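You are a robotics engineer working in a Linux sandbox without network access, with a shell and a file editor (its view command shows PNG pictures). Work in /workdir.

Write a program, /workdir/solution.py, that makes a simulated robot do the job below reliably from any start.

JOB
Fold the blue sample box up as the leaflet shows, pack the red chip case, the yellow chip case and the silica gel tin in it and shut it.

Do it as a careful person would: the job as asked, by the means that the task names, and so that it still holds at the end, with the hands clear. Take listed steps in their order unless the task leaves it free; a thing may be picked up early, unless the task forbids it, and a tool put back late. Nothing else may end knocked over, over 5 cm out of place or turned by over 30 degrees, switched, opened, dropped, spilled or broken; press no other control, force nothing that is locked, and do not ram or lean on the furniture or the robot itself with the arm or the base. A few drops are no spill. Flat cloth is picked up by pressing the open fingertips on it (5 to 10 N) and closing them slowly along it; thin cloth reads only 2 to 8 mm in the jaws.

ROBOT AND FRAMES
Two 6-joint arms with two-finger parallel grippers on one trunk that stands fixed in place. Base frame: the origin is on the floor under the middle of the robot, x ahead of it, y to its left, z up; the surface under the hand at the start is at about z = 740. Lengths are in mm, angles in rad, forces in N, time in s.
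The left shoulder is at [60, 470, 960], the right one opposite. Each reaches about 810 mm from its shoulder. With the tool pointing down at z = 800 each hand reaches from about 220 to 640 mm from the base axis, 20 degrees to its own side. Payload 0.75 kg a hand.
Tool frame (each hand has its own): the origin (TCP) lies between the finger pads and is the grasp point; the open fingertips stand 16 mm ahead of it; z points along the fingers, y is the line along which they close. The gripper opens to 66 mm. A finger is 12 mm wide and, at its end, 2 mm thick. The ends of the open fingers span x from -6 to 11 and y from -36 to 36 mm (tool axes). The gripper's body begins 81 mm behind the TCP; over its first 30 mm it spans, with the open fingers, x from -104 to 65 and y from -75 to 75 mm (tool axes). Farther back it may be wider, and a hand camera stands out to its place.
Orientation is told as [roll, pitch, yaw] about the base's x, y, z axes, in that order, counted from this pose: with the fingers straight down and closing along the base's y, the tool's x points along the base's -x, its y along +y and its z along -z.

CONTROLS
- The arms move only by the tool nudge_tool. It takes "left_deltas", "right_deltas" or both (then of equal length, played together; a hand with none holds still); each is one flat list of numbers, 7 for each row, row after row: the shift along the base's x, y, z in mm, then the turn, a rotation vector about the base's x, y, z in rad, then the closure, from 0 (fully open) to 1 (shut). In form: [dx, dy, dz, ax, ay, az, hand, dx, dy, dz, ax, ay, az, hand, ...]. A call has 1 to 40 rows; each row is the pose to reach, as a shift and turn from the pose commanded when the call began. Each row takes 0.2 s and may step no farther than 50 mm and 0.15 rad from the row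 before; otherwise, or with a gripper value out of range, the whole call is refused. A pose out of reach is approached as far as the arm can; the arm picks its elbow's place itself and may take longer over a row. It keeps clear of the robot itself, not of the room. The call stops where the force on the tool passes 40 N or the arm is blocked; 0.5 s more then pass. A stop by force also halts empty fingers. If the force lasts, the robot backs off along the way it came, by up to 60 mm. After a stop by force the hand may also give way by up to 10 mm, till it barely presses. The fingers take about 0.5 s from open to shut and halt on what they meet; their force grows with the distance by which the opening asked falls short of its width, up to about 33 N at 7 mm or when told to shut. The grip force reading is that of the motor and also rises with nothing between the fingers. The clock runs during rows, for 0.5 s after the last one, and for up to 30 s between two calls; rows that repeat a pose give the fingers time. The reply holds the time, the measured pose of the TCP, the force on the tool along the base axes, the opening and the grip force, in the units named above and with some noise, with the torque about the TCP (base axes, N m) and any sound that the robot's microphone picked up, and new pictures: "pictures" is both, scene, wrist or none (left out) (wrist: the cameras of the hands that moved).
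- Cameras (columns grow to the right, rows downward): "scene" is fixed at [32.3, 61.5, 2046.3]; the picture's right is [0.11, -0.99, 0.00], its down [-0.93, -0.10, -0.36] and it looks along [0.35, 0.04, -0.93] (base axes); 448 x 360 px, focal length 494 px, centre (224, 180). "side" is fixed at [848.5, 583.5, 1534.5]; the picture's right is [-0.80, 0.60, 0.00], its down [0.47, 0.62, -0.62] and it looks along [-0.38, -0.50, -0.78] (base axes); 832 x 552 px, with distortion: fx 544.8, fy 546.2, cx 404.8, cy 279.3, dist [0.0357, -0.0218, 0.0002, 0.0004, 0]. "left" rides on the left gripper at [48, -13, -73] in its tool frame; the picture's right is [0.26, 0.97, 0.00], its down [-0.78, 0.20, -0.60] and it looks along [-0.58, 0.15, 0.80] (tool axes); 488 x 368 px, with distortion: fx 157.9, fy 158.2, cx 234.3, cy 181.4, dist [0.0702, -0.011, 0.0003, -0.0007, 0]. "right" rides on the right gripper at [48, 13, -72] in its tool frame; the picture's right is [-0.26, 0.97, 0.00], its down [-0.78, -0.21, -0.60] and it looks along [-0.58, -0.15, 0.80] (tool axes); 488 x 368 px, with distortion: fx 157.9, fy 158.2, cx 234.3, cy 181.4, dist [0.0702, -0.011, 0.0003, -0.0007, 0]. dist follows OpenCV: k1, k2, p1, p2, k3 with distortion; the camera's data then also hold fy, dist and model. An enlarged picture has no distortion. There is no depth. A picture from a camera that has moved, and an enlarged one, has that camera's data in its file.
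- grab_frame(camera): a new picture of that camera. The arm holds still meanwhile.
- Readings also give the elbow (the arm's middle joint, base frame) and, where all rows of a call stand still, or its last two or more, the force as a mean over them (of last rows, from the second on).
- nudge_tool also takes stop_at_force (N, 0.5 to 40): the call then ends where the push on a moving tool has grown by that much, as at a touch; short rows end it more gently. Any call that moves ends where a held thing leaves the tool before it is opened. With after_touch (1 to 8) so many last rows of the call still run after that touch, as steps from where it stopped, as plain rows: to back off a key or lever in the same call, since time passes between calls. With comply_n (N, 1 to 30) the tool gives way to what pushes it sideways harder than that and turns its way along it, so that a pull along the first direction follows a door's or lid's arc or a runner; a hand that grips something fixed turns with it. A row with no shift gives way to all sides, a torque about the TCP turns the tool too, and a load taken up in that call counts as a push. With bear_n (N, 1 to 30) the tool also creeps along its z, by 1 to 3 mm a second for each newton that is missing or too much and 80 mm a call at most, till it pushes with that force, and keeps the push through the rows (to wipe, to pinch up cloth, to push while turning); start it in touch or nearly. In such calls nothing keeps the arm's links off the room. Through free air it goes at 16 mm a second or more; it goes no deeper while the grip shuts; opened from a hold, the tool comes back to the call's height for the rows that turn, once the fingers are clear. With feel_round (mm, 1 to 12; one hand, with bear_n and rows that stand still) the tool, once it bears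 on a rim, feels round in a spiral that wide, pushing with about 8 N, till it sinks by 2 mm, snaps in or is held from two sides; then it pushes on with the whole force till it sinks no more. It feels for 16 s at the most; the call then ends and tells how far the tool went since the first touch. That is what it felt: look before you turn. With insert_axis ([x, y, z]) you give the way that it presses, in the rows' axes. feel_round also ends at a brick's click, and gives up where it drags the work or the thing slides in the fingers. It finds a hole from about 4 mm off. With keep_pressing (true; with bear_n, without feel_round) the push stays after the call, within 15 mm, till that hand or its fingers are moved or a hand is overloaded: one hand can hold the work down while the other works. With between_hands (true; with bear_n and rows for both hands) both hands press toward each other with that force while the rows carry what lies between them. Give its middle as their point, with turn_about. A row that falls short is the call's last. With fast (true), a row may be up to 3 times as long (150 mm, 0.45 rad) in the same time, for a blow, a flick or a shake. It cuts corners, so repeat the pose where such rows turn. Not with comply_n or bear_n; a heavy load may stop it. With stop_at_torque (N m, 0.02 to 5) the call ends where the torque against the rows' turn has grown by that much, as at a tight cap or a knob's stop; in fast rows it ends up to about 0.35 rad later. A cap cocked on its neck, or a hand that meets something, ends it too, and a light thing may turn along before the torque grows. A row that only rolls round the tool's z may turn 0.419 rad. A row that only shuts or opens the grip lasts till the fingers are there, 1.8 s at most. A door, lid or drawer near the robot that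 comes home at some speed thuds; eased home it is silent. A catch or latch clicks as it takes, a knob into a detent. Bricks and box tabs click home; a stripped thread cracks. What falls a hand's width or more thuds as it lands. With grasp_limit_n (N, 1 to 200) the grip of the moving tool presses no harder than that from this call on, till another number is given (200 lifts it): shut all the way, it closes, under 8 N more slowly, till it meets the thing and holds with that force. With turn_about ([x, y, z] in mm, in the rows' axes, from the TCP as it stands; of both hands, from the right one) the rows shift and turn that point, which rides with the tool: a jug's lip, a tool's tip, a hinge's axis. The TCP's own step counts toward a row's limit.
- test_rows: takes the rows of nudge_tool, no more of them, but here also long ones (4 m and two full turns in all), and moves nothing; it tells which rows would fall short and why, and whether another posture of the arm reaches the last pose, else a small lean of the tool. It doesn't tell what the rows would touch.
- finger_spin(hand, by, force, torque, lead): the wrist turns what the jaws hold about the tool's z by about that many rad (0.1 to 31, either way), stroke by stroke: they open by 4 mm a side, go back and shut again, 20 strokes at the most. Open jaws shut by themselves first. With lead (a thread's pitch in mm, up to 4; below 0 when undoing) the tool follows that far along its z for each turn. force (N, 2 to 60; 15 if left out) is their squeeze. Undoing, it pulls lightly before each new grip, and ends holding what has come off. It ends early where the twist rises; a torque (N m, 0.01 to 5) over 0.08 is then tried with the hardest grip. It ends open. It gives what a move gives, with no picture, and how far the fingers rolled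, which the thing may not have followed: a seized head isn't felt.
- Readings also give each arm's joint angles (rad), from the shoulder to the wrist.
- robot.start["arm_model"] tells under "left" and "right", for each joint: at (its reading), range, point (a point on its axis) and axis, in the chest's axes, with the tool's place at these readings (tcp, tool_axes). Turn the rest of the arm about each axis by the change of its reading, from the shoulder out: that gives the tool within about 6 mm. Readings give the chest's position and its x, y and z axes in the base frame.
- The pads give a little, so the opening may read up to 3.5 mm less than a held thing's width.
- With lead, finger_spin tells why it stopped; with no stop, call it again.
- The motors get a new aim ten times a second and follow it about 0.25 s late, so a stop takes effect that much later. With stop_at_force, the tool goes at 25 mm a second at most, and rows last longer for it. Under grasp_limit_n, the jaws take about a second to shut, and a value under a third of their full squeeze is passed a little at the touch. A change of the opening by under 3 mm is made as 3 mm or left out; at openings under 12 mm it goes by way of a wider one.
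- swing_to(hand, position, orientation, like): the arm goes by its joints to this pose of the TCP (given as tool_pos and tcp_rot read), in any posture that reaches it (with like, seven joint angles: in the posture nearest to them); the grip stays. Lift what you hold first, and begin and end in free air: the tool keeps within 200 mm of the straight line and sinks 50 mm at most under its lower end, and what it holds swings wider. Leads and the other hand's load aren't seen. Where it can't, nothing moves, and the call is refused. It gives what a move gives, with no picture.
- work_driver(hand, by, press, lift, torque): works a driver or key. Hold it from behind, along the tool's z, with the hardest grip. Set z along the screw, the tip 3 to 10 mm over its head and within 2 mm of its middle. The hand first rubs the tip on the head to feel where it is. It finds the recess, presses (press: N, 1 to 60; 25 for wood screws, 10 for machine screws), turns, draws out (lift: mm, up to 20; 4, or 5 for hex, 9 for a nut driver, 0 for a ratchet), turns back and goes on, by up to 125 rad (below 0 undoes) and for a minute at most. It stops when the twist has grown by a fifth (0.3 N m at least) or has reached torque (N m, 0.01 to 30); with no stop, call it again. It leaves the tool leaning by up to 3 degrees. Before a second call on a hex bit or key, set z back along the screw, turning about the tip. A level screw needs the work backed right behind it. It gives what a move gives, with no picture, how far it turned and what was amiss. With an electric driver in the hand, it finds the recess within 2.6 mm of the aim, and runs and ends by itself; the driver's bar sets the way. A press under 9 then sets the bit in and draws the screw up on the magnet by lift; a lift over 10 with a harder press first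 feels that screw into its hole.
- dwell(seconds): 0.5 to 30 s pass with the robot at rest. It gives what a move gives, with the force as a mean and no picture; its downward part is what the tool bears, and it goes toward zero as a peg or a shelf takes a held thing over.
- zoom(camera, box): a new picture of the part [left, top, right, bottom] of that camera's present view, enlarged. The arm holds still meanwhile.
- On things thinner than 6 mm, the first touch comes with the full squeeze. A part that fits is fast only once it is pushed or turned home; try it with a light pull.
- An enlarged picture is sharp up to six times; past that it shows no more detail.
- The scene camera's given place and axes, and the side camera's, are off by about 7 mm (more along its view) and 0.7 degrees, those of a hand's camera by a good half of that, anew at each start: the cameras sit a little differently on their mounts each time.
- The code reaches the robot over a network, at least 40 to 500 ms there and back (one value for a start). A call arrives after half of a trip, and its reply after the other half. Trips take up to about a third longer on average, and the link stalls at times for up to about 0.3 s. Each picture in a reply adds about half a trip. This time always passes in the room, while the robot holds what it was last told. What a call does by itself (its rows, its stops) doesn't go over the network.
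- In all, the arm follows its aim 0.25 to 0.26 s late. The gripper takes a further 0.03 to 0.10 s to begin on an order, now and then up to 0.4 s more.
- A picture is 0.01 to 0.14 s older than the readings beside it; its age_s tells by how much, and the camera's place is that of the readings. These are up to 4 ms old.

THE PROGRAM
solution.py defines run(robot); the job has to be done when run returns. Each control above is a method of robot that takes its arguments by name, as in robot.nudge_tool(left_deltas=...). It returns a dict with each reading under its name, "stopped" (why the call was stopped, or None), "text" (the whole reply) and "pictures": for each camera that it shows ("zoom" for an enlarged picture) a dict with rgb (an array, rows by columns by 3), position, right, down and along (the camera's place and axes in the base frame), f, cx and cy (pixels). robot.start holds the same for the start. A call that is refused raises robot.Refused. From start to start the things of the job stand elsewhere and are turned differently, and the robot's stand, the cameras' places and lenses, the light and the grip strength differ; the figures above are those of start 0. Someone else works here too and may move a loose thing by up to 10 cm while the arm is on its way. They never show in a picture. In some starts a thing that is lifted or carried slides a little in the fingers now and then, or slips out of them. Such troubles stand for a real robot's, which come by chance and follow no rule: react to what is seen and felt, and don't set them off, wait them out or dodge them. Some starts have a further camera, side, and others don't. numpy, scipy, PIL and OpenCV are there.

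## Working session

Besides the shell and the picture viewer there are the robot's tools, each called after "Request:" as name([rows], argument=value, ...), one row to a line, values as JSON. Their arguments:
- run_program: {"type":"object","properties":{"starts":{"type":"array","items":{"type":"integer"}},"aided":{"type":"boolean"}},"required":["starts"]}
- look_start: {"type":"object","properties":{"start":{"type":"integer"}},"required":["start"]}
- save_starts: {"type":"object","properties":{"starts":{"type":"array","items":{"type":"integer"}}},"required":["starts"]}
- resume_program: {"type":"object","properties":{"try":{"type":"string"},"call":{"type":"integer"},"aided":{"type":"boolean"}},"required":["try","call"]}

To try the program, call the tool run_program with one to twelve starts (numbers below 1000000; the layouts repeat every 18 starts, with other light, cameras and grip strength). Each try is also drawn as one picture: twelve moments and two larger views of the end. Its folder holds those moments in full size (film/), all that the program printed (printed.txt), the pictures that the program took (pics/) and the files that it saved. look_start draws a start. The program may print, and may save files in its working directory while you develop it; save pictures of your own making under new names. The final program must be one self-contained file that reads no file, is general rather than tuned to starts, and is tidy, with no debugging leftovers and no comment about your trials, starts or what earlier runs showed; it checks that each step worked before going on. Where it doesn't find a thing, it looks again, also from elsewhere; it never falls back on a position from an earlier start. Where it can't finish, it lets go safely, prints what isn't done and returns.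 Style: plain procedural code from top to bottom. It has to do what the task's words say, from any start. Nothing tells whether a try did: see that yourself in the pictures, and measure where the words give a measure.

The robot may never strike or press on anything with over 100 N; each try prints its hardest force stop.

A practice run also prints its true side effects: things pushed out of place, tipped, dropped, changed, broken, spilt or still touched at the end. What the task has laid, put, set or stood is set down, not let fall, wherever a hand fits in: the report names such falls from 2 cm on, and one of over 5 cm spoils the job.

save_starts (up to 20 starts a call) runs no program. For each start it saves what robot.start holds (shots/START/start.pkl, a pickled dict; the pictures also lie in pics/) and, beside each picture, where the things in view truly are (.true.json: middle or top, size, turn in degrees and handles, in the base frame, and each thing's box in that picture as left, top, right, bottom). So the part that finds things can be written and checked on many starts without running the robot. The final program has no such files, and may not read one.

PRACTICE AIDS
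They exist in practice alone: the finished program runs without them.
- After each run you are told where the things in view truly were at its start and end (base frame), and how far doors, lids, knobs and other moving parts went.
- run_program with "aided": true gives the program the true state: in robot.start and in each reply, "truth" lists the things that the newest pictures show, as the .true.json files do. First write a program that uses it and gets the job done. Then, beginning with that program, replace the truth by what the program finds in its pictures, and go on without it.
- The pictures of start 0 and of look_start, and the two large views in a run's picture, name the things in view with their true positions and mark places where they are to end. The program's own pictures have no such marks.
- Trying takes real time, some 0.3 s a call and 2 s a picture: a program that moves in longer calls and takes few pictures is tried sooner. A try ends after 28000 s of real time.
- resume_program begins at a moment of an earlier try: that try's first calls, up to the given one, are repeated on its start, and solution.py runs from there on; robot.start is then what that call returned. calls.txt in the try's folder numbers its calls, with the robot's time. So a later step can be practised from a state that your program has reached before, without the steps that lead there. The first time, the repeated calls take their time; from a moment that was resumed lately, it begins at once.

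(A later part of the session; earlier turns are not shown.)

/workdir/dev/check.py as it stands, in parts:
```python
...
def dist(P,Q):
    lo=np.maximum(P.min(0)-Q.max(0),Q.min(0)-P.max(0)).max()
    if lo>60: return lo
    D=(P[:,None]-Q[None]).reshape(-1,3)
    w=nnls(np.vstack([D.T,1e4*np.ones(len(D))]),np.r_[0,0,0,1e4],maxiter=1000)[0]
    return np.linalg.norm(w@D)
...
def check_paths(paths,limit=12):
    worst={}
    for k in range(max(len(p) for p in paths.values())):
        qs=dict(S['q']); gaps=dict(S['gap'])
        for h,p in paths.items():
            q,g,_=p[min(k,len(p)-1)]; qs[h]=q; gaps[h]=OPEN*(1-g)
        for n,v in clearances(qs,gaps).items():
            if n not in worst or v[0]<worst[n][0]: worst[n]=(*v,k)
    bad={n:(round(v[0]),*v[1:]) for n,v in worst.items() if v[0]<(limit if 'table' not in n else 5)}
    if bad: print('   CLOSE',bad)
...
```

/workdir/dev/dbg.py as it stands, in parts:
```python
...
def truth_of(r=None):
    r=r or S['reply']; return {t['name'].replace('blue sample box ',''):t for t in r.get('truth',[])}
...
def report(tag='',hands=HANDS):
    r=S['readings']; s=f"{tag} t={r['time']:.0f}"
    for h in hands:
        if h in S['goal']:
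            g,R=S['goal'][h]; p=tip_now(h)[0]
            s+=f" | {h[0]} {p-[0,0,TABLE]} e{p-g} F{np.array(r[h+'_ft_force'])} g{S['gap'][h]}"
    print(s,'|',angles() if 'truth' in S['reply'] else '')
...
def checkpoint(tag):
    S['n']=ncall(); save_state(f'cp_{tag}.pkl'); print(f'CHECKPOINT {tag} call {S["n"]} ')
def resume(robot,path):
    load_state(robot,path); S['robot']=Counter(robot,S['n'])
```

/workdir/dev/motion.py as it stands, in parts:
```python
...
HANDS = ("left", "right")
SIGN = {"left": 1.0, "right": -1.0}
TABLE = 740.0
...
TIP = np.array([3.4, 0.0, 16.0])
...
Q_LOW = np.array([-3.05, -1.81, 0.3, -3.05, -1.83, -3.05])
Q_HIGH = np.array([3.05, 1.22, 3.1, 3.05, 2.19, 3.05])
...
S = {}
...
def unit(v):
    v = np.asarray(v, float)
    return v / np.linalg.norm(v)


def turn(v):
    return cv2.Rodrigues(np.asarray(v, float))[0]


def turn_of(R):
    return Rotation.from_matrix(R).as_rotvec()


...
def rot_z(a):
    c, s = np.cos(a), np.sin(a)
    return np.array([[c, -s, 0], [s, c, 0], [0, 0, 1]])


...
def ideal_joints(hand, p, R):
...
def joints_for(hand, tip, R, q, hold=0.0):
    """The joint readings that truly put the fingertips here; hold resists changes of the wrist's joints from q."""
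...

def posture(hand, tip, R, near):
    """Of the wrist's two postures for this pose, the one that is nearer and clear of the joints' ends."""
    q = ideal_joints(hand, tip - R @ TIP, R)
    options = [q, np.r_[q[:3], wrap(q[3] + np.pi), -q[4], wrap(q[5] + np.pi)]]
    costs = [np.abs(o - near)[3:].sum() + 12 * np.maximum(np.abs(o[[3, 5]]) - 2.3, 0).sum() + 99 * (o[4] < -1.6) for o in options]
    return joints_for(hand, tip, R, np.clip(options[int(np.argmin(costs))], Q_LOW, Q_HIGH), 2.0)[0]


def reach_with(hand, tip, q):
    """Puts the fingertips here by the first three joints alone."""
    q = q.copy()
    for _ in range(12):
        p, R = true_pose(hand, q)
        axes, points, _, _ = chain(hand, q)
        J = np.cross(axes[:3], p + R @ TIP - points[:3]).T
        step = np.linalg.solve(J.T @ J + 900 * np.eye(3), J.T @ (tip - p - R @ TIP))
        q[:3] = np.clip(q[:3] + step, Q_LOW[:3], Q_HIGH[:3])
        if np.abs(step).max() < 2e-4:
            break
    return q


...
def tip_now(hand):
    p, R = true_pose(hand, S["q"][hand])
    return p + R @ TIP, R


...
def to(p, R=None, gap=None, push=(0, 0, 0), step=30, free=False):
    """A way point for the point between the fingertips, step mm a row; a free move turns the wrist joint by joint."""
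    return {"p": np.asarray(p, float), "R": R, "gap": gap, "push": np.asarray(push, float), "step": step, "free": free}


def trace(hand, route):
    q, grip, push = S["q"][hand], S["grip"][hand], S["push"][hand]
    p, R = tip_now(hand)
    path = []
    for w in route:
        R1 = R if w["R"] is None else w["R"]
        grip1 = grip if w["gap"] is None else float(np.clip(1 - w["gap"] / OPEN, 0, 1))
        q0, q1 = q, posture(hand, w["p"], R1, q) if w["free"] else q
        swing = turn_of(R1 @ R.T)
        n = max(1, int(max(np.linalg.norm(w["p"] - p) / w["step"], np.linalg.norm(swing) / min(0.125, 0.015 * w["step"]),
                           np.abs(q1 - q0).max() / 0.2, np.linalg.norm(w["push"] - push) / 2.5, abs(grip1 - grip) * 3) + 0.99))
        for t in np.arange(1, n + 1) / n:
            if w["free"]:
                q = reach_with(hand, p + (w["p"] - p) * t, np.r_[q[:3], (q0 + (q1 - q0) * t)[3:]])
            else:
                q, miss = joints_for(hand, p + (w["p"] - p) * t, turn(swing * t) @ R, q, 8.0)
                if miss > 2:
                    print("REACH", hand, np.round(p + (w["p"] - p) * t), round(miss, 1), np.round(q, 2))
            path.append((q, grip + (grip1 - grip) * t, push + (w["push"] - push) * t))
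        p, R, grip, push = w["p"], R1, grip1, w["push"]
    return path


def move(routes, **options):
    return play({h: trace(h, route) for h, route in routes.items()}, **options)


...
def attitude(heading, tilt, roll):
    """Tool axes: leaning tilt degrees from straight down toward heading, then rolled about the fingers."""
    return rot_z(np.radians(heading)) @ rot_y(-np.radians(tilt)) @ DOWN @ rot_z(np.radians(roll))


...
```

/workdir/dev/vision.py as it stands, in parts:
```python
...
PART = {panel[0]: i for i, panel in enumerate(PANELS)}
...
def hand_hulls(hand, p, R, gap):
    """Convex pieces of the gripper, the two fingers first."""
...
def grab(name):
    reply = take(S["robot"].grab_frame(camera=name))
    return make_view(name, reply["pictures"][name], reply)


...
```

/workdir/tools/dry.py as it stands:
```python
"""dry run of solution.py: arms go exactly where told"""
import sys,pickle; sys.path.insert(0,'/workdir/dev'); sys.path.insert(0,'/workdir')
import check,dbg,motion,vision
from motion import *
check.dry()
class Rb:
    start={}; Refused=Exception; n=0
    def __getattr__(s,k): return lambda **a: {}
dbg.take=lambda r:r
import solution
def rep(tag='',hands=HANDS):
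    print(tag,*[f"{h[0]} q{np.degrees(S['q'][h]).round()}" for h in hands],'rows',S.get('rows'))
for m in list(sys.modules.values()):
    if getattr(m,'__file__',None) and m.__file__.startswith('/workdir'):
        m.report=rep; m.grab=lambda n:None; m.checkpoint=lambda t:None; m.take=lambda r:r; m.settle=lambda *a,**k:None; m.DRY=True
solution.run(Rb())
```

```bash
cd /workdir; cat dev/vision.py; ls start0 start0/pics shots/0 shots/0/pics; cat shots/0/pics/000_scene.true.json | head -c 4000
```

```text
from motion import *

# ---------------------------------------------------------------- the box's model
# Box frame: origin under the middle of the floor panel, u across, v toward the lid, z up.

CARD = 2.7


def both_halves(half):
    return half + [(-u, v) for u, v in half[::-1]]


def make_panels():
    """name, parent, a point of the crease, the crease's axis, outline in the flat blank."""
    panels = [
        ("floor", None, (0, 0), (1, 0), both_halves([(81.5, -86.6), (81.5, 86.6)])),
        ("front", "floor", (0, -86.6), (-1, 0), both_halves([(81.5, -86.6), (83.1, -92), (83.1, -137.6)])),
        ("top", "front", (0, -137.6), (-1, 0), both_halves([(78.7, -137.6), (78.5, -144.4)])),
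        ("inner", "top", (0, -144.4), (-1, 0),
         both_halves([(78.5, -144.4), (75, -192), (63, -192), (60, -195), (30, -195), (27, -192)])),
        ("back", "floor", (0, 86.6), (1, 0), both_halves([(81.5, 86.6), (81.5, 137.5)])),
        ("lid", "back", (0, 137.5), (1, 0), both_halves([(77.8, 137.5), (77.8, 300.4)])),
        ("flap", "lid", (0, 300.4), (1, 0), both_halves([(72, 300.4), (60.2, 342)]))]
    wing = [(77, 143.8), (85.7, 145.4), (93.5, 150.5), (103, 160.6), (111.7, 174), (120.1, 190.7), (120.1, 276), (77, 293)]
    ear = [(84.8, 83.2), (84.8, 141.5), (120.2, 141.5), (130.6, 121.5), (130.6, 83.2)]
    for s, tag in ((-1, "-"), (1, "+")):
        panels += [
            ("side" + tag, "floor", (81.5 * s, 0), (0, -s),
             [(u * s, v) for u, v in [(81.5, -83.2), (132.7, -83.2), (132.7, 83.2), (81.5, 83.2)]]),
            ("front ear" + tag, "side" + tag, (0, -83.2), (-1, 0), [(u * s, -v) for u, v in ear]),
            ("back ear" + tag, "side" + tag, (0, 83.2), (1, 0), [(u * s, v) for u, v in ear]),
            ("wing" + tag, "lid", (77 * s, 0), (0, -s), [(u * s, v) for u, v in wing])]
    return panels


PANELS = make_panels()
PART = {panel[0]: i for i, panel in enumerate(PANELS)}


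def make_rim():
    """Points along the panels' outlines: panel, place, outward direction."""
    rim = []
    for i, panel in enumerate(PANELS):
        poly = np.array(panel[4], float)
        sense = np.sign(cv2.contourArea(poly.astype(np.float32), True))
        for a, b in zip(poly, np.roll(poly, -1, 0)):
            length = np.linalg.norm(b - a)
            if length > 7:
                d = (b - a) / length
                for t in np.linspace(1.5, length - 1.5, 2 * max(1, int(length / 6)) + 1)[1::2]:
                    rim.append([i, *(a + d * t), CARD / 2, sense * d[1], -sense * d[0], 0])
    rim = np.array(rim)
    return rim[:, 0].astype(int), rim[:, 1:4], rim[:, 4:7]


RIM_PANEL, RIM_AT, RIM_OUT = make_rim()


def panel_frames(box):
    """box = x, y, yaw and the fold of each panel after the floor; gives each panel's turn and shift."""
    Rs, ts = [rot_z(box[2])], [np.array([box[0], box[1], TABLE])]
    for i, (_, parent, at, axis, _) in enumerate(PANELS[1:], 1):
        Q = rot_x(axis[0] * box[2 + i]) if axis[0] else rot_y(axis[1] * box[2 + i])
        pivot = np.array([*at, CARD / 2])
        Rs.append(Rs[PART[parent]] @ Q)
        ts.append(ts[PART[parent]] + Rs[PART[parent]] @ (pivot - Q @ pivot))
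    return np.array(Rs), np.array(ts)


def on_panel(box, name, u, v, lift=0.0):
    Rs, ts = panel_frames(box)
    return Rs[PART[name]] @ [u, v, CARD / 2 + lift] + ts[PART[name]]


def box_hulls(box):
    Rs, ts = panel_frames(box)
    return [np.array([[u, v, CARD / 2] for u, v in panel[4]]) @ R.T + t for panel, R, t in zip(PANELS, Rs, ts)]


def block(xs, ys, zs):
    return np.array([[x, y, z] for x in xs for y in ys for z in zs], float)


def hand_hulls(hand, p, R, gap):
    """Convex pieces of the gripper, the two fingers first."""
    finger = np.vstack([block((-2, 9), (0, 2), (16,)), block((-27, 28), (3, 23), (-45,)), block((-22, 22), (5, 25), (-81,))])
    pieces = [(finger + [0, gap / 2, 0]) * [1, s, 1] for s in (1, -1)]
    pieces += [block((-24, 24), (-75, 75), (-81, -115)), block((20, 63), np.array([-13, 13]) - 13 * SIGN[hand], (-64, -92)),
               block((-106, -20), (-22, 22), (-84, -135)), block((-30, 30), (-30, 30), (-115, -220))]
    return [piece @ R.T + p for piece in pieces]


def arm_hulls(hand, q, gap):
    points = chain(hand, q + S["errors"][hand][:6])[1] + S["errors"][hand][12:15]
    cube = block((-28, 28), (-28, 28), (-28, 28))
    return hand_hulls(hand, *true_pose(hand, q), gap) + [np.vstack([cube + points[2], cube + points[4]]),
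                                                         np.vstack([1.5 * cube + points[1], 1.5 * cube + points[2]])]


# ---------------------------------------------------------------- pictures

def make_view(name, picture, reply):
    """A picture without distortion, with all that is needed to place its camera."""
    rgb, f = picture["rgb"], picture["f"]
    if "dist" in picture:
        K = np.array([[f, 0, picture["cx"] - 0.5], [0, picture.get("fy", f), picture["cy"] - 0.5], [0, 0, 1]])
        ideal = K.copy()
        ideal[1, 1] = f
        maps = cv2.initUndistortRectifyMap(K, np.asarray(picture["dist"], float), None, ideal, rgb.shape[1::-1], cv2.CV_32FC1)
        rgb = cv2.remap(rgb, *maps, cv2.INTER_CUBIC)
    U, _, V = np.linalg.svd(np.column_stack([picture[k] for k in ("right", "down", "along")]))
    view = {"name": name, "rgb": rgb, "f": f, "centre": np.array([picture["cx"], picture["cy"]]) - 0.5,
            "read": (np.array(picture["position"], float), U @ V), "q": dict(S["q"]), "gap": dict(S["gap"])}
    if name in HANDS:
        view["load"] = weight_torques(name, S["q"][name])
    return view


def camera_of(view, errors=None):
    """The camera's true place and axes."""
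    name, (at, axes) = view["name"], view["read"]
    e = S["errors"][name] if errors is None else errors
    if name not in HANDS:
        return at + e[:3], turn(e[3:]) @ axes
    p0, R0 = chain(name, view["q"][name])[2:]
    p, R = true_pose(name, view["q"][name], e, view["load"])
    return p + R @ (R0.T @ (at - p0) + e[17:20]), R @ turn(e[20:23]) @ R0.T @ axes


def project(view, camera, points):
    local = (np.atleast_2d(points) - camera[0]) @ camera[1]
    return view["centre"] + view["f"] * local[:, :2] / np.maximum(local[:, 2:], 1e-3)


def paint(mask, view, camera, points, value=1, convex=True):
    local = (points - camera[0]) @ camera[1]
    near = 12.0
    if local[:, 2].min() < near:
        ahead, behind = local[local[:, 2] >= near], local[local[:, 2] < near]
        cuts = [a + (b - a) * (a[2] - near) / (a[2] - b[2]) for a in ahead for b in behind]
        local, convex = np.array(list(ahead) + cuts), True
    if len(local) > 2:
        px = np.round(8 * (view["centre"] + view["f"] * local[:, :2] / local[:, 2:])).astype(np.int32)
        cv2.fillPoly(mask, [cv2.convexHull(px) if convex else px], value, shift=3)


def robot_mask(view, camera, margin=2):
    mask = np.zeros(view["rgb"].shape[:2], np.uint8)
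    for hand in HANDS:
        hulls = arm_hulls(hand, view["q"][hand], view["gap"][hand])
        for hull in hulls[:2] if hand == view["name"] else hulls:
            paint(mask, view, camera, hull)
    return cv2.dilate(mask, np.ones((2 * margin + 1,) * 2, np.uint8))


def sample(image, px, fill=0.0, order=1):
    return map_coordinates(image, [px[..., 1], px[..., 0]], order=order, cval=fill)


def colours(view):
    """How blue and how bright each pixel is."""
    if "blue" not in view:
        rgb = cv2.GaussianBlur(view["rgb"].astype(np.float32), (0, 0), 0.7)
        view["blue"], view["bright"] = rgb[..., 2] - rgb[..., 0], rgb.mean(2)
    return view["blue"], view["bright"]


def find_edges(view, camera, box, reach):
    """Matches the model's outline with the places where the picture's blue ends, within reach pixels."""
    Rs, ts = panel_frames(box)
    R, t = Rs[RIM_PANEL], ts[RIM_PANEL]
    local = RIM_AT.copy()
    facing = ((camera[0] - np.einsum("nij,nj->ni", R, local) - t) * R[:, :, 2]).sum(1)
    local[:, 2] += np.sign(facing) * CARD / 2
    world, out = np.einsum("nij,nj->ni", R, local) + t, np.einsum("nij,nj->ni", R, RIM_OUT)
    px = project(view, camera, world)
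    along = project(view, camera, world + np.cross(out, R[:, :, 2])) - px
    normal = along[:, ::-1] * [1, -1] / (np.linalg.norm(along, axis=1)[:, None] + 1e-9)
    normal *= np.sign(((project(view, camera, world + out) - px) * normal).sum(1))[:, None]
    depth = (world - camera[0]) @ camera[1][:, 2]
    model = np.zeros(view["rgb"].shape[:2], np.uint8)
    for hull in box_hulls(box):
        paint(model, view, camera, hull, convex=False)
    scale = view["f"] / np.maximum(depth, 20)
    clear = (depth > 20) & (np.abs(facing) > 0.12 * np.linalg.norm(world - camera[0], axis=1))
    for gap in (2.0 + 1.0 * scale, 3.0 + 3.5 * scale):
        clear &= sample(model, px + gap[:, None] * normal, 1, 0) == 0
    index = np.flatnonzero(clear)
    px, normal = px[index], normal[index]
    steps = np.arange(-reach - 3, reach + 3.01, 0.5)
    line = px[:, None] + steps[None, :, None] * normal[:, None]
    blue, bright = (sample(image, line, np.nan) for image in colours(view))
    hidden = sample(robot_mask(view, camera), line, 1, 0)
    with np.errstate(invalid="ignore"):
        good = ((blue[:, :-12] > 12 + 0.12 * bright[:, :-12]) & (blue[:, 12:] < 0.45 * blue[:, :-12])
                & (bright[:, 12:] > 0.45 * bright[:, :-12]) & (hidden[:, 12:] + hidden[:, :-12] == 0))
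    drop = np.where(good, np.nan_to_num(blue[:, 4:-8] - blue[:, 8:-4]), 0)
    best = (drop * (1 - 0.5 * np.abs(steps[6:-6]) / reach)).argmax(1)
    rows = np.arange(len(index))
    found = (drop[rows, best] > 6) & (best > 0) & (best < drop.shape[1] - 1)
    near = np.clip(best[:, None] + np.arange(-3, 4), 0, drop.shape[1] - 1)
    weight = np.maximum(drop[rows[:, None], near] - 0.5 * drop[rows, best][:, None], 0) + 1e-9
    shift = (weight * steps[6:-6][near]).sum(1) / weight.sum(1)
    return {"panel": RIM_PANEL[index][found], "local": local[index][found], "normal": normal[found],
            "px": (px + shift[:, None] * normal)[found], "sought": int((hidden[:, len(steps) // 2] == 0).sum())}


def edge_misses(view, camera, frames, edges):
    world = np.einsum("nij,nj->ni", frames[0][edges["panel"]], edges["local"]) + frames[1][edges["panel"]]
    return ((project(view, camera, world) - edges["px"]) * edges["normal"]).sum(1)


def fit_edges(views, start, spread, unpack, reaches, guess=None):
    """Robust least squares over the values that unpack(view, x) turns into a camera and a box."""
    x = (start if guess is None else guess).copy()
    for reach in reaches:
        edges = [find_edges(view, *unpack(view, x), reach) for view in views]
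        slopes = []
        for view, e in zip(views, edges):
            def misses(y):
                camera, box = unpack(view, y)
                return edge_misses(view, camera, panel_frames(box), e)
            r = misses(x)
            J = np.zeros((len(r), len(x)))
            for i in view.get("uses", np.flatnonzero(spread)):
                y = x.copy()
                y[i] += 0.01 * spread[i]
                J[:, i] = (misses(y) - r) / 0.01
            slopes.append((r, J))
        r, J = np.concatenate([s[0] for s in slopes]), np.vstack([s[1] for s in slopes])
        prior = np.divide(x - start, spread, out=np.zeros(len(x)), where=spread > 0)
        step = np.zeros(len(x))
        for _ in range(6):
            w = 1 / (1 + ((r + J @ step) / (0.3 * reach)) ** 2) / (0.5 * reach) ** 2
            H = J.T @ (J * w[:, None]) + np.eye(len(x))
            step = -np.linalg.solve(H, J.T @ (w * r) + prior)
        x += step * spread
    agree = np.sum(np.abs(r + J @ step) < 1.2) / max(1, sum(e["sought"] for e in edges))
    return x, spread * np.sqrt(np.diag(np.linalg.inv(H))), agree


def views_of(reply):
    return [make_view(name, picture, reply) for name, picture in reply["pictures"].items()]


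def grab(name):
    reply = take(S["robot"].grab_frame(camera=name))
    return make_view(name, reply["pictures"][name], reply)


def zoom_on(name, points, margin):
    """An enlarged picture of a fixed camera that holds these points."""
    wide = S["wide"][name]
    camera = camera_of(wide)
    px = project(wide, camera, points)
    pad = margin * wide["f"] / np.linalg.norm(np.mean(points, 0) - camera[0])
    size = np.array(wide["rgb"].shape[1::-1], float)
    low, high = np.clip(px.min(0) - pad, 0, size - 20), np.clip(px.max(0) + pad, 20, size)
    reply = take(S["robot"].zoom(camera=name, box=[float(v) for v in (*low, *high)]))
    return make_view(name, reply["pictures"]["zoom"], reply)


def table_map(view, image, xs, ys, z=TABLE):
    """The picture as it lies on a level plane: rows along x, columns along y."""
    X, Y = np.meshgrid(xs, ys, indexing="ij")
    px = project(view, camera_of(view), np.column_stack([X.ravel(), Y.ravel(), np.full(X.size, z)]))
    px = px.reshape(*X.shape, 2).astype(np.float32)
    return cv2.remap(image, px[..., 0], px[..., 1], cv2.INTER_LINEAR)


def search_box(view, box):
    """Tries all places and turns of the box, folded as given, on the blue of a view from above."""
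    cell, half = 4.0, 95
    xs, ys = np.arange(250 - half * cell, 680 + half * cell, cell), np.arange(-400 - half * cell, 400 + half * cell, cell)
    blue, bright = colours(view)
    score = np.where(blue > 12 + 0.12 * bright, 1, -1).astype(np.float32) * (robot_mask(view, camera_of(view)) == 0)
    plan = table_map(view, score, xs, ys)
    best = (-np.inf, None)
    for yaw in np.radians(np.arange(0, 360, 3)):
        shape = np.zeros((2 * half + 1,) * 2, np.uint8)
        for hull in box_hulls(np.r_[0, 0, yaw, box[3:]]):
            cv2.fillPoly(shape, [np.round(hull[:, 1::-1] / cell + half).astype(np.int32)], 1)
        pattern = 2.0 * shape - cv2.dilate(shape, np.ones((11, 11), np.uint8))
        match = cv2.matchTemplate(plan, pattern.astype(np.float32), cv2.TM_CCORR) / np.abs(pattern).sum()
        i, j = np.unravel_index(match.argmax(), match.shape)
        if match[i, j] > best[0]:
            best = (match[i, j], np.r_[xs[i + half], ys[j + half], yaw, box[3:]])
    return best


# ---------------------------------------------------------------- calibration

ARM_SPREAD = np.r_[0.02, 0.02, 0.02, 0.05, 0.05, 0.05, 0, 0.001, 0.003, 0.005, 0.005, 0, 8, 8, 6, 0.008, 0.008,
                   2, 2, 2, 0.006, 0.006, 0.006]
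CAMERA_SPREAD = np.r_[6, 6, 8, 0.01, 0.01, 0.01]


def calibrate(views, box):
    """Fits the errors of the arms and of all cameras, and the blank's place, to views of the flat blank."""
    names = sorted({view["name"] for view in views})
    spreads = [ARM_SPREAD if name in HANDS else CAMERA_SPREAD for name in names]
    ends = np.cumsum([3] + [len(s) for s in spreads])
    span = {name: slice(a, b) for name, a, b in zip(names, ends, ends[1:])}
    spread = np.concatenate([[30, 30, 0.1]] + spreads)
    for view in views:
        view["uses"] = [i for i in np.r_[0:3, span[view["name"]]] if spread[i] > 0]

    def unpack(view, x):
        return camera_of(view, x[span[view["name"]]]), np.r_[x[:3], box[3:]]
    x, _, agree = fit_edges(views, np.r_[box[:3], np.zeros(len(spread) - 3)], spread, unpack, (28, 22, 16, 10, 6, 4, 2, 2))
    for name in names:
        S["errors"][name] = x[span[name]]
    for view in views:
        del view["uses"]
    return np.r_[x[:3], box[3:]], agree
shots/0:
pics
start.pkl

shots/0/pics:
000_left.json
000_left.png
000_left.true.json
000_right.json
000_right.png
000_right.true.json
000_scene.json
000_scene.png
000_scene.true.json
000_side.json
000_side.png
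000_side.true.json

start0:
pics

start0/pics:
000_left.json
000_left.png
000_right.json
000_right.png
000_scene.json
000_scene.png
000_side.json
000_side.png
{"time_s": 0.0, "things": [{"name": "blue sample box", "centre": [434.0, 20.0, 741.0], "size": [163.0, 173.0, 3.0], "yaw": -3.0, "tilt": 0, "foot_top_z": [740.0, 743.0], "box": [219, 175, 290, 242]}, {"name": "red chip case", "centre": [616.0, -199.0, 749.0], "size": [50.0, 50.0, 18.0], "yaw": -67.0, "tilt": 0, "foot_top_z": [740.0, 757.0], "box": [328, 143, 351, 162]}, {"name": "blue sample box inside", "top": [434.0, 22.0, 743.0], "size": [136.0, 136.0], "yaw": -3.0}, {"name": "yellow chip case", "centre": [430.0, -234.0, 749.0], "size": [50.0, 50.0, 18.0], "yaw": 151.0, "tilt": 0, "foot_top_z": [740.0, 757.0]}, {"name": "silica gel tin", "centre": [633.0, 447.0, 748.0], "size": [45.0, 45.0, 17.0], "yaw": -105.0, "tilt": 0, "foot_top_z": [740.0, 757.0], "box": [106, 117, 123, 134]}, {"name": "blue sample box left front ear", "centre": [322.0, -87.0, 741.0], "handles": [[331.0, -111.0, 741.0]], "moves": "turns", "axis": [-1.0, 0.04, 0.0], "pivot": [322.0, -58.0, 741.0], "now": -0.0, "shut_open": [90.0, 0.0], "box": [280, 243, 305, 262]}, {"name": "blue sample box left lid wing", "centre": [347.0, 247.0, 741.0], "handles": [[332.0, 259.0, 741.0]], "moves": "turns", "axis": [0.04, 1.0, 0.0], "pivot": [366.0, 243.0, 741.0], "now": 0.0, "shut_open": [90.0, 0.0], "box": [144, 219, 198, 240]}, {"name": "blue sample box wall top", "centre": [428.0, -121.0, 741.0], "moves": "turns", "axis": [-1.0, 0.04, 0.0], "pivot": [428.0, -117.0, 741.0], "now": -0.0, "shut_open": [90.0, 0.0], "box": [303, 189, 311, 244]}, {"name": "blue sample box inner wall", "centre": [426.0, -149.0, 741.0], "handles": [[426.0, -166.0, 741.0]], "moves":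 "turns", "axis": [-1.0, 0.04, 0.0], "pivot": [427.0, -124.0, 741.0], "now": -0.0, "shut_open": [90.0, 0.0], "box": [305, 189, 325, 246]}, {"name": "blue sample box front wall", "centre": [429.0, -92.0, 741.0], "moves": "turns", "axis": [-1.0, 0.04, 0.0], "pivot": [430.0, -66.0, 741.0], "now": -0.0, "shut_open": [90.0, 0.0], "box": [284, 185, 309, 245]}, {"name": "blue sample box left back ear", "centre": [332.0, 137.0, 741.0], "handles": [[343.0, 158.0, 741.0]], "moves": "turns", "axis": [1.0, -0.04, 0.0], "pivot": [330.0, 108.0, 741.0], "now": 0.0, "shut_open": [90.0, 0.0], "box": [196, 230, 220, 250]}, {"name": "blue sample box lid", "centre": [443.0, 239.0, 741.0], "moves": "turns", "axis": [1.0, -0.04, 0.0], "pivot": [440.0, 158.0, 741.0], "now": 0.0, "shut_open": [90.0, 0.0], "box": [141, 173, 208, 228]}, {"name": "blue sample box back wall", "centre": [439.0, 132.0, 741.0], "moves": "turns", "axis": [1.0, -0.04, 0.0], "pivot": [438.0, 107.0, 741.0], "now": -0.0, "shut_open": [90.0, 0.0], "box": [200, 173, 229, 232]}, {"name": "blue sample box left side", "centre": [327.0, 25.0, 741.0], "moves": "turns", "axis": [0.04, 1.0, 0.0], "pivot": [352.0, 24.0, 741.0], "now": -0.0, "shut_open": [90.0, 0.0], "box": [217, 232, 283, 260]}, {"name": "blue sample box lid flap", "centre": [448.0, 342.0, 741.0], "handles": [[448.0, 356.0, 741.0]], "moves": "turns", "axis": [1.0, -0.04, 0.0], "pivot": [447.0, 321.0, 741.0], "now": 0.0, "shut_open": [90.0, 0.0], "box": [127, 195, 145, 216]}, {"name": "blue sample box right lid wing", "centre": [540.0, 238.0, 741.0], "handles": [[556.0, 249.0, 741.0]], "moves": "turns", "axis": [-0.04, -1.0, 0.0], "pivot": [520.0, 236.0, 741.0], "now": 0.0, "shut_open": [90.0, 0.0], "box": [192, 166, 206, 170]}]}
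```

View /workdir/start0/pics/000_side.png

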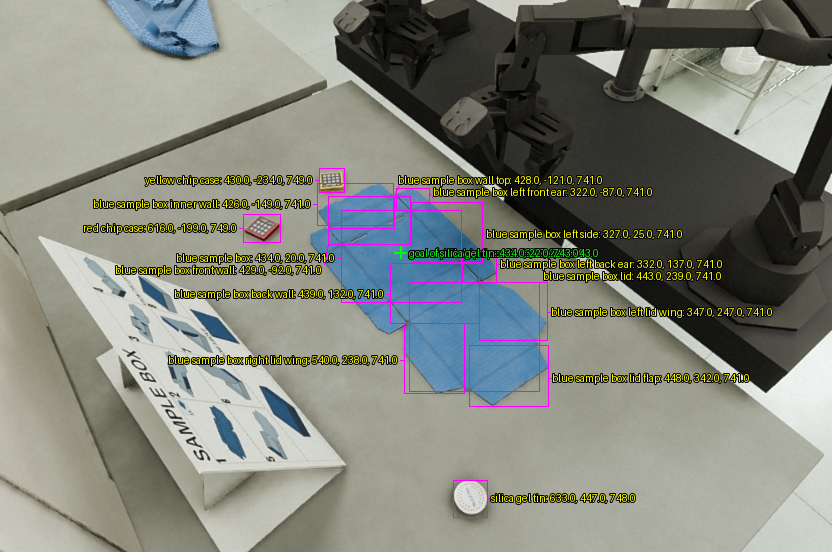

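```bash
cd /workdir; ls runs/022_start0 runs/022_start0/film runs/022_start0/pics; cat runs/022_start0/calls.txt | cut -c1-200 | tail -30
```

```text
runs/022_start0:
calls.txt
cp_pinched.pkl
cp_s-1.pkl
cp_s1.pkl
film
film.png
pics
printed.txt
solution.py

runs/022_start0/film:
00_49s.png
01_49s.png
02_68s.png
03_76s.png
04_87s.png
05_87s.png
06_100s.png
07_107s.png
08_134s.png
09_147s.png
10_183s.png
11_184s.png

runs/022_start0/pics:
022_scene.json
022_scene.png
037_scene.json
037_scene.png
14 49.1 s nudge_tool
15 49.3 s grab_frame
16 54.3 s nudge_tool
17 59.2 s nudge_tool
18 68.0 s nudge_tool
19 72.7 s nudge_tool
20 75.7 s nudge_tool
21 78.0 s nudge_tool
22 81.5 s nudge_tool
23 84.0 s nudge_tool
24 87.1 s nudge_tool
25 87.3 s grab_frame
26 89.8 s nudge_tool
27 92.5 s nudge_tool
28 96.4 s nudge_tool
29 99.9 s nudge_tool
30 103.6 s nudge_tool
31 106.7 s nudge_tool
32 110.3 s nudge_tool
33 113.6 s nudge_tool
34 134.3 s dwell
35 136.2 s nudge_tool
36 140.9 s nudge_tool
37 146.9 s nudge_tool
38 152.9 s nudge_tool
39 159.4 s nudge_tool
40 161.1 s nudge_tool
41 161.9 s nudge_tool
42 182.6 s dwell
43 183.5 s nudge_tool
```

```bash
cd /workdir; cat > dev/work.py <<'EOF'
from check import *
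from setup_ import *
import check, motion
rad = np.radians


def D(u, v, z):
    """A direction of the box's frame; u runs from the lid hand's side to the front hand's."""
    return rot_z(S["box"][2]) @ [u * S.get("mirror", 1), v, z]


def B(u, v, z):
    return D(u, v, z) + [S["box"][0], S["box"][1], TABLE]


def tool(z, x):
    z = unit(z)
    y = unit(np.cross(z, x))
    return np.column_stack([np.cross(y, z), y, z])


def A(heading, tilt, roll):
    R = attitude(heading, tilt, roll)
    return tool(D(*R[:, 2]), D(*R[:, 0]))


def local(p):
    return (rot_z(-S["box"][2]) @ (p - B(0, 0, 0))) * [S.get("mirror", 1), 1, 1]


def where(h):
    return local(tip_now(h)[0])


def sync():
    """dev: box from truth"""
    if globals().get("DRY"): return
    grab("scene"); T = truth_of()
    b = T["blue sample box"]
    names = {"front": "front wall", "top": "wall top", "inner": "inner wall", "back": "back wall", "lid": "lid", "flap": "lid flap"}
    for s, t in (("-", "left"), ("+", "right")):
        names.update({"side" + s: t + " side", "front ear" + s: t + " front ear", "back ear" + s: t + " back ear", "wing" + s: t + " lid wing"})
    S["box"][:3] = b["centre"][0], b["centre"][1], rad(b["yaw"])
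    for k, n in names.items():
        if n in T: S["box"][2 + PART[k]] = rad(T[n]["now"])


def look(tag):
    if not globals().get("DRY"): grab("scene")
    report(tag)
EOF
python - <<'EOF'
import re
s=open('/workdir/dev/check.py').read()
s=s.replace("""    bad={n:""","""    for h,p in paths.items():
        Q=np.degrees([k[0] for k in p])
        if np.abs(Q[:,4]).min()<13: print('   SINGULAR',h,np.abs(Q[:,4]).min().round(),'q4 jump',np.abs(np.diff(Q[:,3],prepend=np.degrees(S['q'][h][3]))).max().round())
        if (Q>np.degrees(Q_HIGH)-4).any() or (Q<np.degrees(Q_LOW)+4).any() or Q[:,2].min()<28: print('   LIMIT',h,Q.min(0).round(),Q.max(0).round())
    bad={n:""")
open('/workdir/dev/check.py','w').write(s)
EOF
cat > solution.py <<'EOF'
import sys,pickle,time; sys.path.insert(0,'/workdir/dev')
from work import *
def side_pose(s,a,v,z,depth,lean,flip,off=0):
    """crease at height z, panel a degrees over level"""
    d=D(s*np.cos(rad(a)),0,np.sin(rad(a))); V=D(0,1,0); n=D(-s*np.sin(rad(a)),0,np.cos(rad(a)))
    return B(s*81.5,v,z)+(51.2-depth)*d+off*n, tool(-d*np.cos(rad(lean))+V*np.sin(rad(lean)),flip*V)
def run(robot):
    resume(robot,'/workdir/runs/022_start0/cp_pinched.pkl')
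    S['box'][:3]=400,20,rad(-45)
    move({'right':[to(B(0,-75,60),A(90,30,180),step=8)]}); look('moved')
    P=lambda a,z,depth,off=0,v=35: side_pose(-1,a,v,z,depth,15,1,off)
    move({'left':[to(*P(25,60,-35),40,free=True),to(*P(25,26,-15),step=15),to(*P(25,26,25),step=8)]}); look('straddle')
    move({'left':[to(*P(25,26,25),gap=0,step=8)]},rest=3,grasp_limit_n=200); look('grip')
    move({'right':[to(B(0,-75,60),gap=60),to(B(0,-100,150),step=15),to(B(60,-220,180),step=30)]}); look('released')
    checkpoint('gripped')
    for a in (60,90,105,120):
        move({'left':[to(*P(b,4,25),step=8) for b in range(max(a-40,35),a+1,5)]},rest=2); look(f'to {a}')
        move({'left':[to(*P(a-40,60,25),step=8)]},rest=3); look('  lifted')
    move({'left':[to(*P(90,4,25),step=8),to(*P(90,4,25),gap=40),to(*P(90,4,-40),step=10)]}); look('let go')
    checkpoint('side1')
EOF
python tools/dry.py
```

```text
   SINGULAR right 12.0 q4 jump 12.0
   LIMIT right [ 44.  28.  94.   5.  12. 113.] [ 56.  37. 107.  40.  31. 175.]
moved l q[ 31.  27.  95.  46.  45. -85.] r q[ 56.  28. 107.   5.  13. 175.] rows 13
   SINGULAR left 3.0 q4 jump 1.0
   CLOSE {'l-stand': (0, 'rail', 9)}
straddle l q[  67.   37.  133.   45.  -62. -102.] r q[ 56.  28. 107.   5.  13. 175.] rows 38
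   CLOSE {'l-stand': (0, 'd405', 0)}
grip l q[  66.   37.  133.   45.  -62. -102.] r q[ 56.  28. 107.   5.  13. 175.] rows 45
   LIMIT right [ 50. -11. 107.   3.  13. 166.] [ 57.  28. 134.   9.  26. 175.]
   CLOSE {'l-stand': (0, 'd405', 0)}
released l q[  66.   37.  133.   45.  -62. -102.] r q[ 50. -11. 134.   9.  26. 166.] rows 63
   CLOSE {'l-stand': (0, 'd405', 2)}
to 60 l q[  61.   28.  120.   94.  -26. -165.] r q[ 50. -11. 134.   9.  26. 166.] rows 76
   CLOSE {'l-stand': (0, 'd405', 3)}
  lifted l q[  67.   33.  135.   46.  -65. -102.] r q[ 50. -11. 134.   9.  26. 166.] rows 87
REACH left [361. 109. 769.] 2.1 [ 1.1  0.5  2.   2.3 -0.5 -3. ]
REACH left [362. 107. 769.] 2.7 [ 1.   0.5  1.9  2.5 -0.6 -3. ]
REACH left [364. 106. 770.] 3.2 [ 1.   0.6  1.8  2.7 -0.8 -3. ]
REACH left [366. 104. 770.] 3.9 [ 1.   0.6  1.7  2.8 -0.9 -3. ]
REACH left [367. 102. 770.] 4.7 [ 1.   0.7  1.6  2.9 -1.  -3. ]
   LIMIT left [  57.   28.   89.   47.  -59. -175.] [  67.   38.  135.  163.  -26. -105.]
   CLOSE {'l-stand': (0, 'd405', 2)}
to 90 l q[  57.   38.   89.  163.  -59. -175.] r q[ 50. -11. 134.   9.  26. 166.] rows 106
   LIMIT left [  58.   20.   92.  103.  -56. -175.] [  63.   36.  122.  159.  -29. -173.]
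  lifted l q[  62.   20.  122.  103.  -29. -173.] r q[ 50. -11. 134.   9.  26. 166.] rows 121
REACH left [361. 109. 769.] 2.2 [ 1.1  0.5  1.9  2.3 -0.5 -3. ]
REACH left [362. 107. 769.] 2.7 [ 1.   0.5  1.9  2.5 -0.6 -3. ]
REACH left [364. 106. 770.] 3.2 [ 1.   0.6  1.8  2.7 -0.8 -3. ]
REACH left [366. 104. 770.] 3.9 [ 1.   0.6  1.7  2.8 -0.9 -3. ]
REACH left [367. 102. 770.] 4.7 [ 1.   0.7  1.6  2.9 -1.  -3. ]
REACH left [369. 101. 770.] 5.6 [ 1.   0.7  1.4  2.9 -1.2 -3. ]
REACH left [370.  99. 770.] 6.5 [ 1.   0.8  1.3  2.9 -1.3 -3. ]
REACH left [372.  98. 769.] 7.4 [ 1.   0.9  1.2  3.  -1.4 -3. ]
   LIMIT left [  55.   21.   67.  105.  -83. -175.] [  62.   50.  122.  170.  -28. -175.]
to 105 l q[  55.   50.   67.  170.  -83. -175.] r q[ 50. -11. 134.   9.  26. 166.] rows 141
   LIMIT left [  56.   21.   70.  136.  -80. -175.] [  61.   47.  114.  168.  -34. -175.]
  lifted l q[  61.   21.  114.  136.  -34. -175.] r q[ 50. -11. 134.   9.  26. 166.] rows 158
REACH left [363. 107. 785.] 2.3 [ 1.   0.5  1.8  2.6 -0.7 -3. ]
REACH left [363. 107. 777.] 2.8 [ 1.   0.5  1.8  2.6 -0.7 -3. ]
REACH left [364. 106. 770.] 3.3 [ 1.   0.6  1.8  2.7 -0.8 -3. ]
REACH left [366. 104. 770.] 3.9 [ 1.   0.6  1.7  2.8 -0.9 -3. ]
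REACH left [367. 102. 770.] 4.7 [ 1.   0.7  1.6  2.9 -1.  -3. ]
REACH left [369. 101. 770.] 5.6 [ 1.   0.7  1.4  2.9 -1.2 -3. ]
REACH left [370.  99. 770.] 6.5 [ 1.   0.8  1.3  2.9 -1.3 -3. ]
REACH left [372.  98. 769.] 7.4 [ 1.   0.9  1.2  3.  -1.4 -3. ]
REACH left [373.  96. 769.] 8.2 [ 0.9  0.9  1.   3.  -1.6 -3. ]
REACH left [375.  95. 768.] 8.9 [ 0.9  1.1  0.8  3.  -1.8 -3. ]
REACH left [376.  93. 767.] 35.2 [ 0.9  1.2  0.5  3.  -1.8 -3. ]
   LIMIT left [  51.   22.   31.  138. -105. -175.] [  60.   69.  112.  175.  -34. -175.]
to 120 l q[  51.   69.   31.  175. -105. -175.] r q[ 50. -11. 134.   9.  26. 166.] rows 178
REACH left [392.  93. 785.] 2.1 [ 1.   0.9  1.1  2.9 -1.5 -3. ]
REACH left [389.  95. 790.] 2.4 [ 1.   0.8  1.2  2.9 -1.4 -3. ]
REACH left [385.  96. 795.] 2.6 [ 1.   0.8  1.3  2.9 -1.3 -3. ]
REACH left [382.  98. 800.] 2.9 [ 1.   0.7  1.4  2.8 -1.3 -3. ]
REACH left [378.  99. 805.] 3.0 [ 1.   0.7  1.4  2.8 -1.2 -3. ]
REACH left [375. 101. 811.] 3.2 [ 1.   0.6  1.5  2.8 -1.1 -3. ]
REACH left [371. 102. 816.] 3.3 [ 1.   0.6  1.6  2.8 -1.1 -3. ]
REACH left [367. 104. 821.] 3.4 [ 1.   0.5  1.6  2.8 -1.  -3. ]
REACH left [364. 106. 826.] 3.5 [ 1.   0.5  1.7  2.8 -0.9 -3. ]
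   LIMIT left [  52.   26.   39.  158. -100. -175.] [  58.   65.   98.  173.  -52. -175.]
  lifted l q[  58.   26.   98.  158.  -52. -175.] r q[ 50. -11. 134.   9.  26. 166.] rows 196
REACH left [366. 106. 798.] 2.2 [ 1.   0.6  1.6  2.8 -0.9 -3. ]
REACH left [366. 105. 793.] 2.7 [ 1.   0.6  1.6  2.8 -1.  -3. ]
REACH left [366. 104. 787.] 3.2 [ 1.   0.6  1.6  2.9 -1.  -3. ]
REACH left [367. 104. 781.] 3.7 [ 1.   0.6  1.6  2.9 -1.  -3. ]
REACH left [367. 103. 776.] 4.2 [ 1.   0.6  1.6  2.9 -1.  -3. ]
REACH left [367. 102. 770.] 4.8 [ 1.   0.7  1.5  2.9 -1.  -3. ]
REACH left [367. 102. 770.] 4.8 [ 1.   0.7  1.5  2.9 -1.  -3. ]
REACH left [367. 102. 770.] 4.8 [ 1.   0.7  1.5  2.9 -1.  -3. ]
REACH left [367. 102. 779.] 4.8 [ 1.   0.7  1.5  2.9 -1.1 -3. ]
REACH left [367. 102. 789.] 4.9 [ 1.   0.6  1.5  2.9 -1.1 -3. ]
REACH left [367. 102. 798.] 5.0 [ 1.   0.6  1.5  2.9 -1.1 -3. ]
REACH left [367. 102. 807.] 5.0 [ 1.   0.6  1.5  2.9 -1.1 -3. ]
REACH left [367. 102. 817.] 5.1 [ 1.   0.6  1.5  2.9 -1.1 -3. ]
REACH left [367. 102. 826.] 5.2 [ 1.   0.6  1.5  2.9 -1.2 -3. ]
REACH left [367. 102. 835.] 5.2 [ 1.   0.6  1.5  2.9 -1.2 -3. ]
   LIMIT left [  57.   27.   85.  159.  -68. -175.] [  58.   38.   98.  166.  -52. -175.]
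let go l q[  57.   32.   85.  166.  -68. -175.] r q[ 50. -11. 134.   9.  26. 166.] rows 220
```

```bash
cd /workdir; python - <<'EOF'
s=open('/workdir/dev/motion.py').read()
a=s.index('def posture('); b=s.index('def reach_with')
s=s[:a]+'''def posture(hand, tip, R):
    """The joints for this pose, with the wrist bent the usual way."""
    return joints_for(hand, tip, R, np.clip(ideal_joints(hand, tip - R @ TIP, R), Q_LOW, Q_HIGH), 2.0)[0]


'''+s[b:]
s=s.replace('posture(hand, w["p"], R1, q)','posture(hand, w["p"], R1)')
s=s.replace('''                if miss > 2:
                    print("REACH", hand, np.round(p + (w["p"] - p) * t), round(miss, 1), np.round(q, 2))
''','''                worst = max(worst, miss)
''').replace("    path = []\n    for w in route","    path, worst = [], 0\n    for w in route").replace("""        p, R, grip, push = w["p"], R1, grip1, w["push"]
""","""        p, R, grip, push = w["p"], R1, grip1, w["push"]
    if worst > 2:
        print("   REACH", hand, round(worst, 1))
""")
open('/workdir/dev/motion.py','w').write(s)
EOF
cat > dev/judge.py <<'EOF'
from work import *
import itertools
def nominal():
    S.update(errors={h:np.zeros(23) for h in HANDS},q={},gap={},box=np.zeros(17))
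def judge(hand,poses,gap=30,others=(),n=3):
    """margins of a path of (tip,R[,gap]); each in 'units' where 0 = bad"""
    Q=[];P=[]
    for a,b in zip(poses,poses[1:]+poses[-1:]):
        sw=turn_of(b[1]@a[1].T)
        for t in np.arange(n)/n if a is not b else [0]:
            P.append((a[0]+(b[0]-a[0])*t,turn(sw*t)@a[1],a[2] if len(a)>2 else gap))
    Q=np.degrees([ideal_joints(hand,p-R@TIP,R) for p,R,g in P])
    far=max(np.linalg.norm(p-215.75*R[:,2]-[60,470*SIGN[hand],960]) for p,R,g in P)
    wrapq=np.abs(np.diff(Q[:,[3,5]],axis=0)).max()>170 if len(Q)>1 else False
    m={'reach':(600-far)/1.5,'sing':(Q[:,4].min()-10)*1.5,'q5':(122-Q[:,4].max())*2,'roll':-50 if wrapq else 172-np.abs(Q[:,[3,5]]).max(),'elbow':172-Q[:,2].max(),'sh':(68-Q[:,1].max())*2}
    if min(m.values())>-10:
        H=[hand_hulls(hand,p-R@TIP,R,g) for p,R,g in P[::n]]
        m['table']=min(k[:,2].min()-TABLE for h in H for k in h[2:])
        m['stand']=min(dist(k,STAND) for h in H for k in h)-5
        for name,hulls,first in others: m[name]=min(dist(k,o) for h in H for k in h[first:] for o in hulls)
    return m,Q
def search(f,top=6,**grid):
    out=[]
    for c in itertools.product(*grid.values()):
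        a=dict(zip(grid,c)); m,Q=f(**a); v=sorted(m.values())
        out.append((v[0]+0.1*v[1],a,m,Q))
    out.sort(key=lambda o:-o[0])
    for s,a,m,Q in out[:top]: print(round(s),a,{k:round(v) for k,v in sorted(m.items(),key=lambda kv:kv[1])[:4]},'q',Q[0,3:].round(),Q[-1,3:].round())
def side_pose(s,a,v,z,depth,lean,flip,off=0):
    """crease at height z, panel a degrees over level"""
    d=D(s*np.cos(rad(a)),0,np.sin(rad(a))); V=D(0,1,0); n=D(-s*np.sin(rad(a)),0,np.cos(rad(a)))
    return B(s*81.5,v,z)+(51.2-depth)*d+off*n, tool(-d*np.cos(rad(lean))+V*np.sin(rad(lean)),flip*V)
EOF
cat > /tmp/s1.py <<'EOF'
import sys; sys.path.insert(0,'/workdir/dev')
from judge import *
nominal()
for c in [(400,20,-45),(400,0,-45),(380,0,-60),(400,0,-60),(400,0,-75),(400,-40,-45),(400,0,-90)]:
  S['box'][:3]=c[0],c[1],rad(c[2]); print(c)
  for hand,s in (('left',-1),('right',1)):
    def f(lean,flip,v,a0):
        return judge(hand,[side_pose(s,a0,v,30,-15,lean,flip),side_pose(s,a0,v,30,25,lean,flip)]+[side_pose(s,a,v,4,25,lean,flip) for a in (50,70,90,112)])
    search(f,top=2,lean=range(-40,41,10),flip=(1,-1),v=(0,30),a0=(30,))
EOF
time python /tmp/s1.py
```

```text
(400, 20, -45)
21 {'lean': -20, 'flip': -1, 'v': 30, 'a0': 30} {'sing': 19, 'table': 19, 'sh': 20, 'reach': 24} q [147.  53. -72.] [19. 91. 87.]
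17 {'lean': -20, 'flip': -1, 'v': 0, 'a0': 30} {'sing': 15, 'roll': 17, 'table': 19, 'sh': 21} q [155.  52. -74.] [20. 90. 90.]
17 {'lean': 30, 'flip': -1, 'v': 0, 'a0': 30} {'table': 15, 'sing': 18, 'sh': 23, 'reach': 53} q [ 75.  66. -48.] [-48.  35.  43.]
14 {'lean': 30, 'flip': -1, 'v': 30, 'a0': 30} {'sh': 13, 'table': 15, 'sing': 26, 'reach': 34} q [ 73.  67. -41.] [-43.  38.  36.]
(400, 0, -45)
14 {'lean': -30, 'flip': -1, 'v': 0, 'a0': 30} {'sh': 13, 'table': 13, 'reach': 19, 'sing': 32} q [137.  54. -64.] [29. 91. 89.]
14 {'lean': -20, 'flip': -1, 'v': 30, 'a0': 30} {'sh': 13, 'reach': 15, 'sing': 17, 'table': 19} q [150.  51. -72.] [19. 94. 90.]
17 {'lean': 20, 'flip': -1, 'v': 0, 'a0': 30} {'sh': 15, 'table': 20, 'reach': 34, 'sing': 41} q [ 65.  77. -39.] [-35.  45.  29.]
17 {'lean': 30, 'flip': -1, 'v': 30, 'a0': 30} {'table': 15, 'sh': 16, 'sing': 22, 'reach': 39} q [ 73.  68. -43.] [-46.  35.  38.]
(380, 0, -60)
12 {'lean': -10, 'flip': -1, 'v': 0, 'a0': 30} {'sing': 11, 'sh': 12, 'reach': 13, 'table': 24} q [145.  49. -75.] [ 7. 97. 83.]
10 {'lean': -20, 'flip': -1, 'v': 0, 'a0': 30} {'sh': 9, 'reach': 11, 'table': 19, 'sing': 30} q [124.  52. -64.] [15. 99. 81.]
27 {'lean': 10, 'flip': -1, 'v': 0, 'a0': 30} {'table': 24, 'sh': 32, 'reach': 41, 'sing': 50} q [ 69.  69. -44.] [-26.  67.  37.]
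23 {'lean': 20, 'flip': -1, 'v': 30, 'a0': 30} {'table': 20, 'sing': 32, 'sh': 33, 'reach': 46} q [ 78.  61. -49.] [-34.  58.  42.]
(400, 0, -60)
3 {'lean': -10, 'flip': -1, 'v': 0, 'a0': 30} {'sh': 2, 'reach': 5, 'sing': 13, 'table': 24} q [140.  48. -73.] [  6. 102.  82.]
-2 {'lean': 0, 'flip': -1, 'v': 30, 'a0': 30} {'sing': -3, 'sh': 3, 'reach': 5, 'roll': 15} q [155.  46. -83.] [ -3. 101.  81.]
27 {'lean': 10, 'flip': -1, 'v': 0, 'a0': 30} {'table': 24, 'sh': 27, 'reach': 34, 'sing': 54} q [ 67.  71. -41.] [-26.  69.  34.]
23 {'lean': 20, 'flip': -1, 'v': 0, 'a0': 30} {'table': 20, 'sing': 30, 'sh': 38, 'reach': 56} q [ 78.  61. -51.] [-35.  55.  44.]
(400, 0, -75)
7 {'lean': 40, 'flip': 1, 'v': 30, 'a0': 30} {'stand': 6, 'table': 6, 'roll': 19, 'sh': 23} q [-153.   56.   64.] [-45.  77. -91.]
7 {'lean': 0, 'flip': -1, 'v': 0, 'a0': 30} {'sh': 6, 'reach': 8, 'sing': 14, 'table': 27} q [124.  47. -71.] [-8. 98. 69.]
27 {'lean': 10, 'flip': -1, 'v': 0, 'a0': 30} {'table': 24, 'sh': 24, 'reach': 29, 'sing': 34} q [ 84.  57. -53.] [-24.  76.  47.]
19 {'lean': 20, 'flip': -1, 'v': 30, 'a0': 30} {'sing': 17, 'table': 20, 'sh': 26, 'reach': 34} q [ 97.  50. -61.] [-32.  68.  51.]
(400, -40, -45)
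-5 {'lean': -40, 'flip': -1, 'v': 0, 'a0': 30} {'sh': -5, 'reach': 5, 'table': 6, 'elbow': 47} q [124.  56. -53.] [39. 96. 92.]
-7 {'lean': -40, 'flip': -1, 'v': 30, 'a0': 30} {'sh': -7, 'reach': 4, 'table': 6, 'elbow': 48} q [118.  57. -51.] [38. 98. 91.]
22 {'lean': 20, 'flip': -1, 'v': 0, 'a0': 30} {'table': 20, 'sh': 20, 'sing': 34, 'reach': 43} q [ 64.  79. -43.] [-38.  40.  32.]
17 {'lean': 30, 'flip': -1, 'v': 30, 'a0': 30} {'table': 15, 'sing': 15, 'sh': 22, 'reach': 49} q [ 72.  70. -47.] [-51.  30.  43.]
(400, 0, -90)
16 {'lean': 10, 'flip': -1, 'v': 0, 'a0': 30} {'sing': 14, 'sh': 20, 'reach': 23, 'table': 24} q [111.  48. -69.] [-20.  84.  60.]
11 {'lean': 10, 'flip': -1, 'v': 30, 'a0': 30} {'sh': 10, 'reach': 12, 'sing': 18, 'table': 24} q [106.  48. -63.] [-21.  88.  56.]
16 {'lean': 10, 'flip': -1, 'v': 0, 'a0': 30} {'sing': 14, 'sh': 20, 'reach': 23, 'table': 24} q [111.  48. -69.] [-20.  84.  60.]
11 {'lean': 10, 'flip': -1, 'v': 30, 'a0': 30} {'sh': 10, 'reach': 12, 'sing': 18, 'table': 24} q [106.  48. -63.] [-21.  88.  56.]
real	0m1.368s
user	0m1.487s
sys	0m0.055s
```

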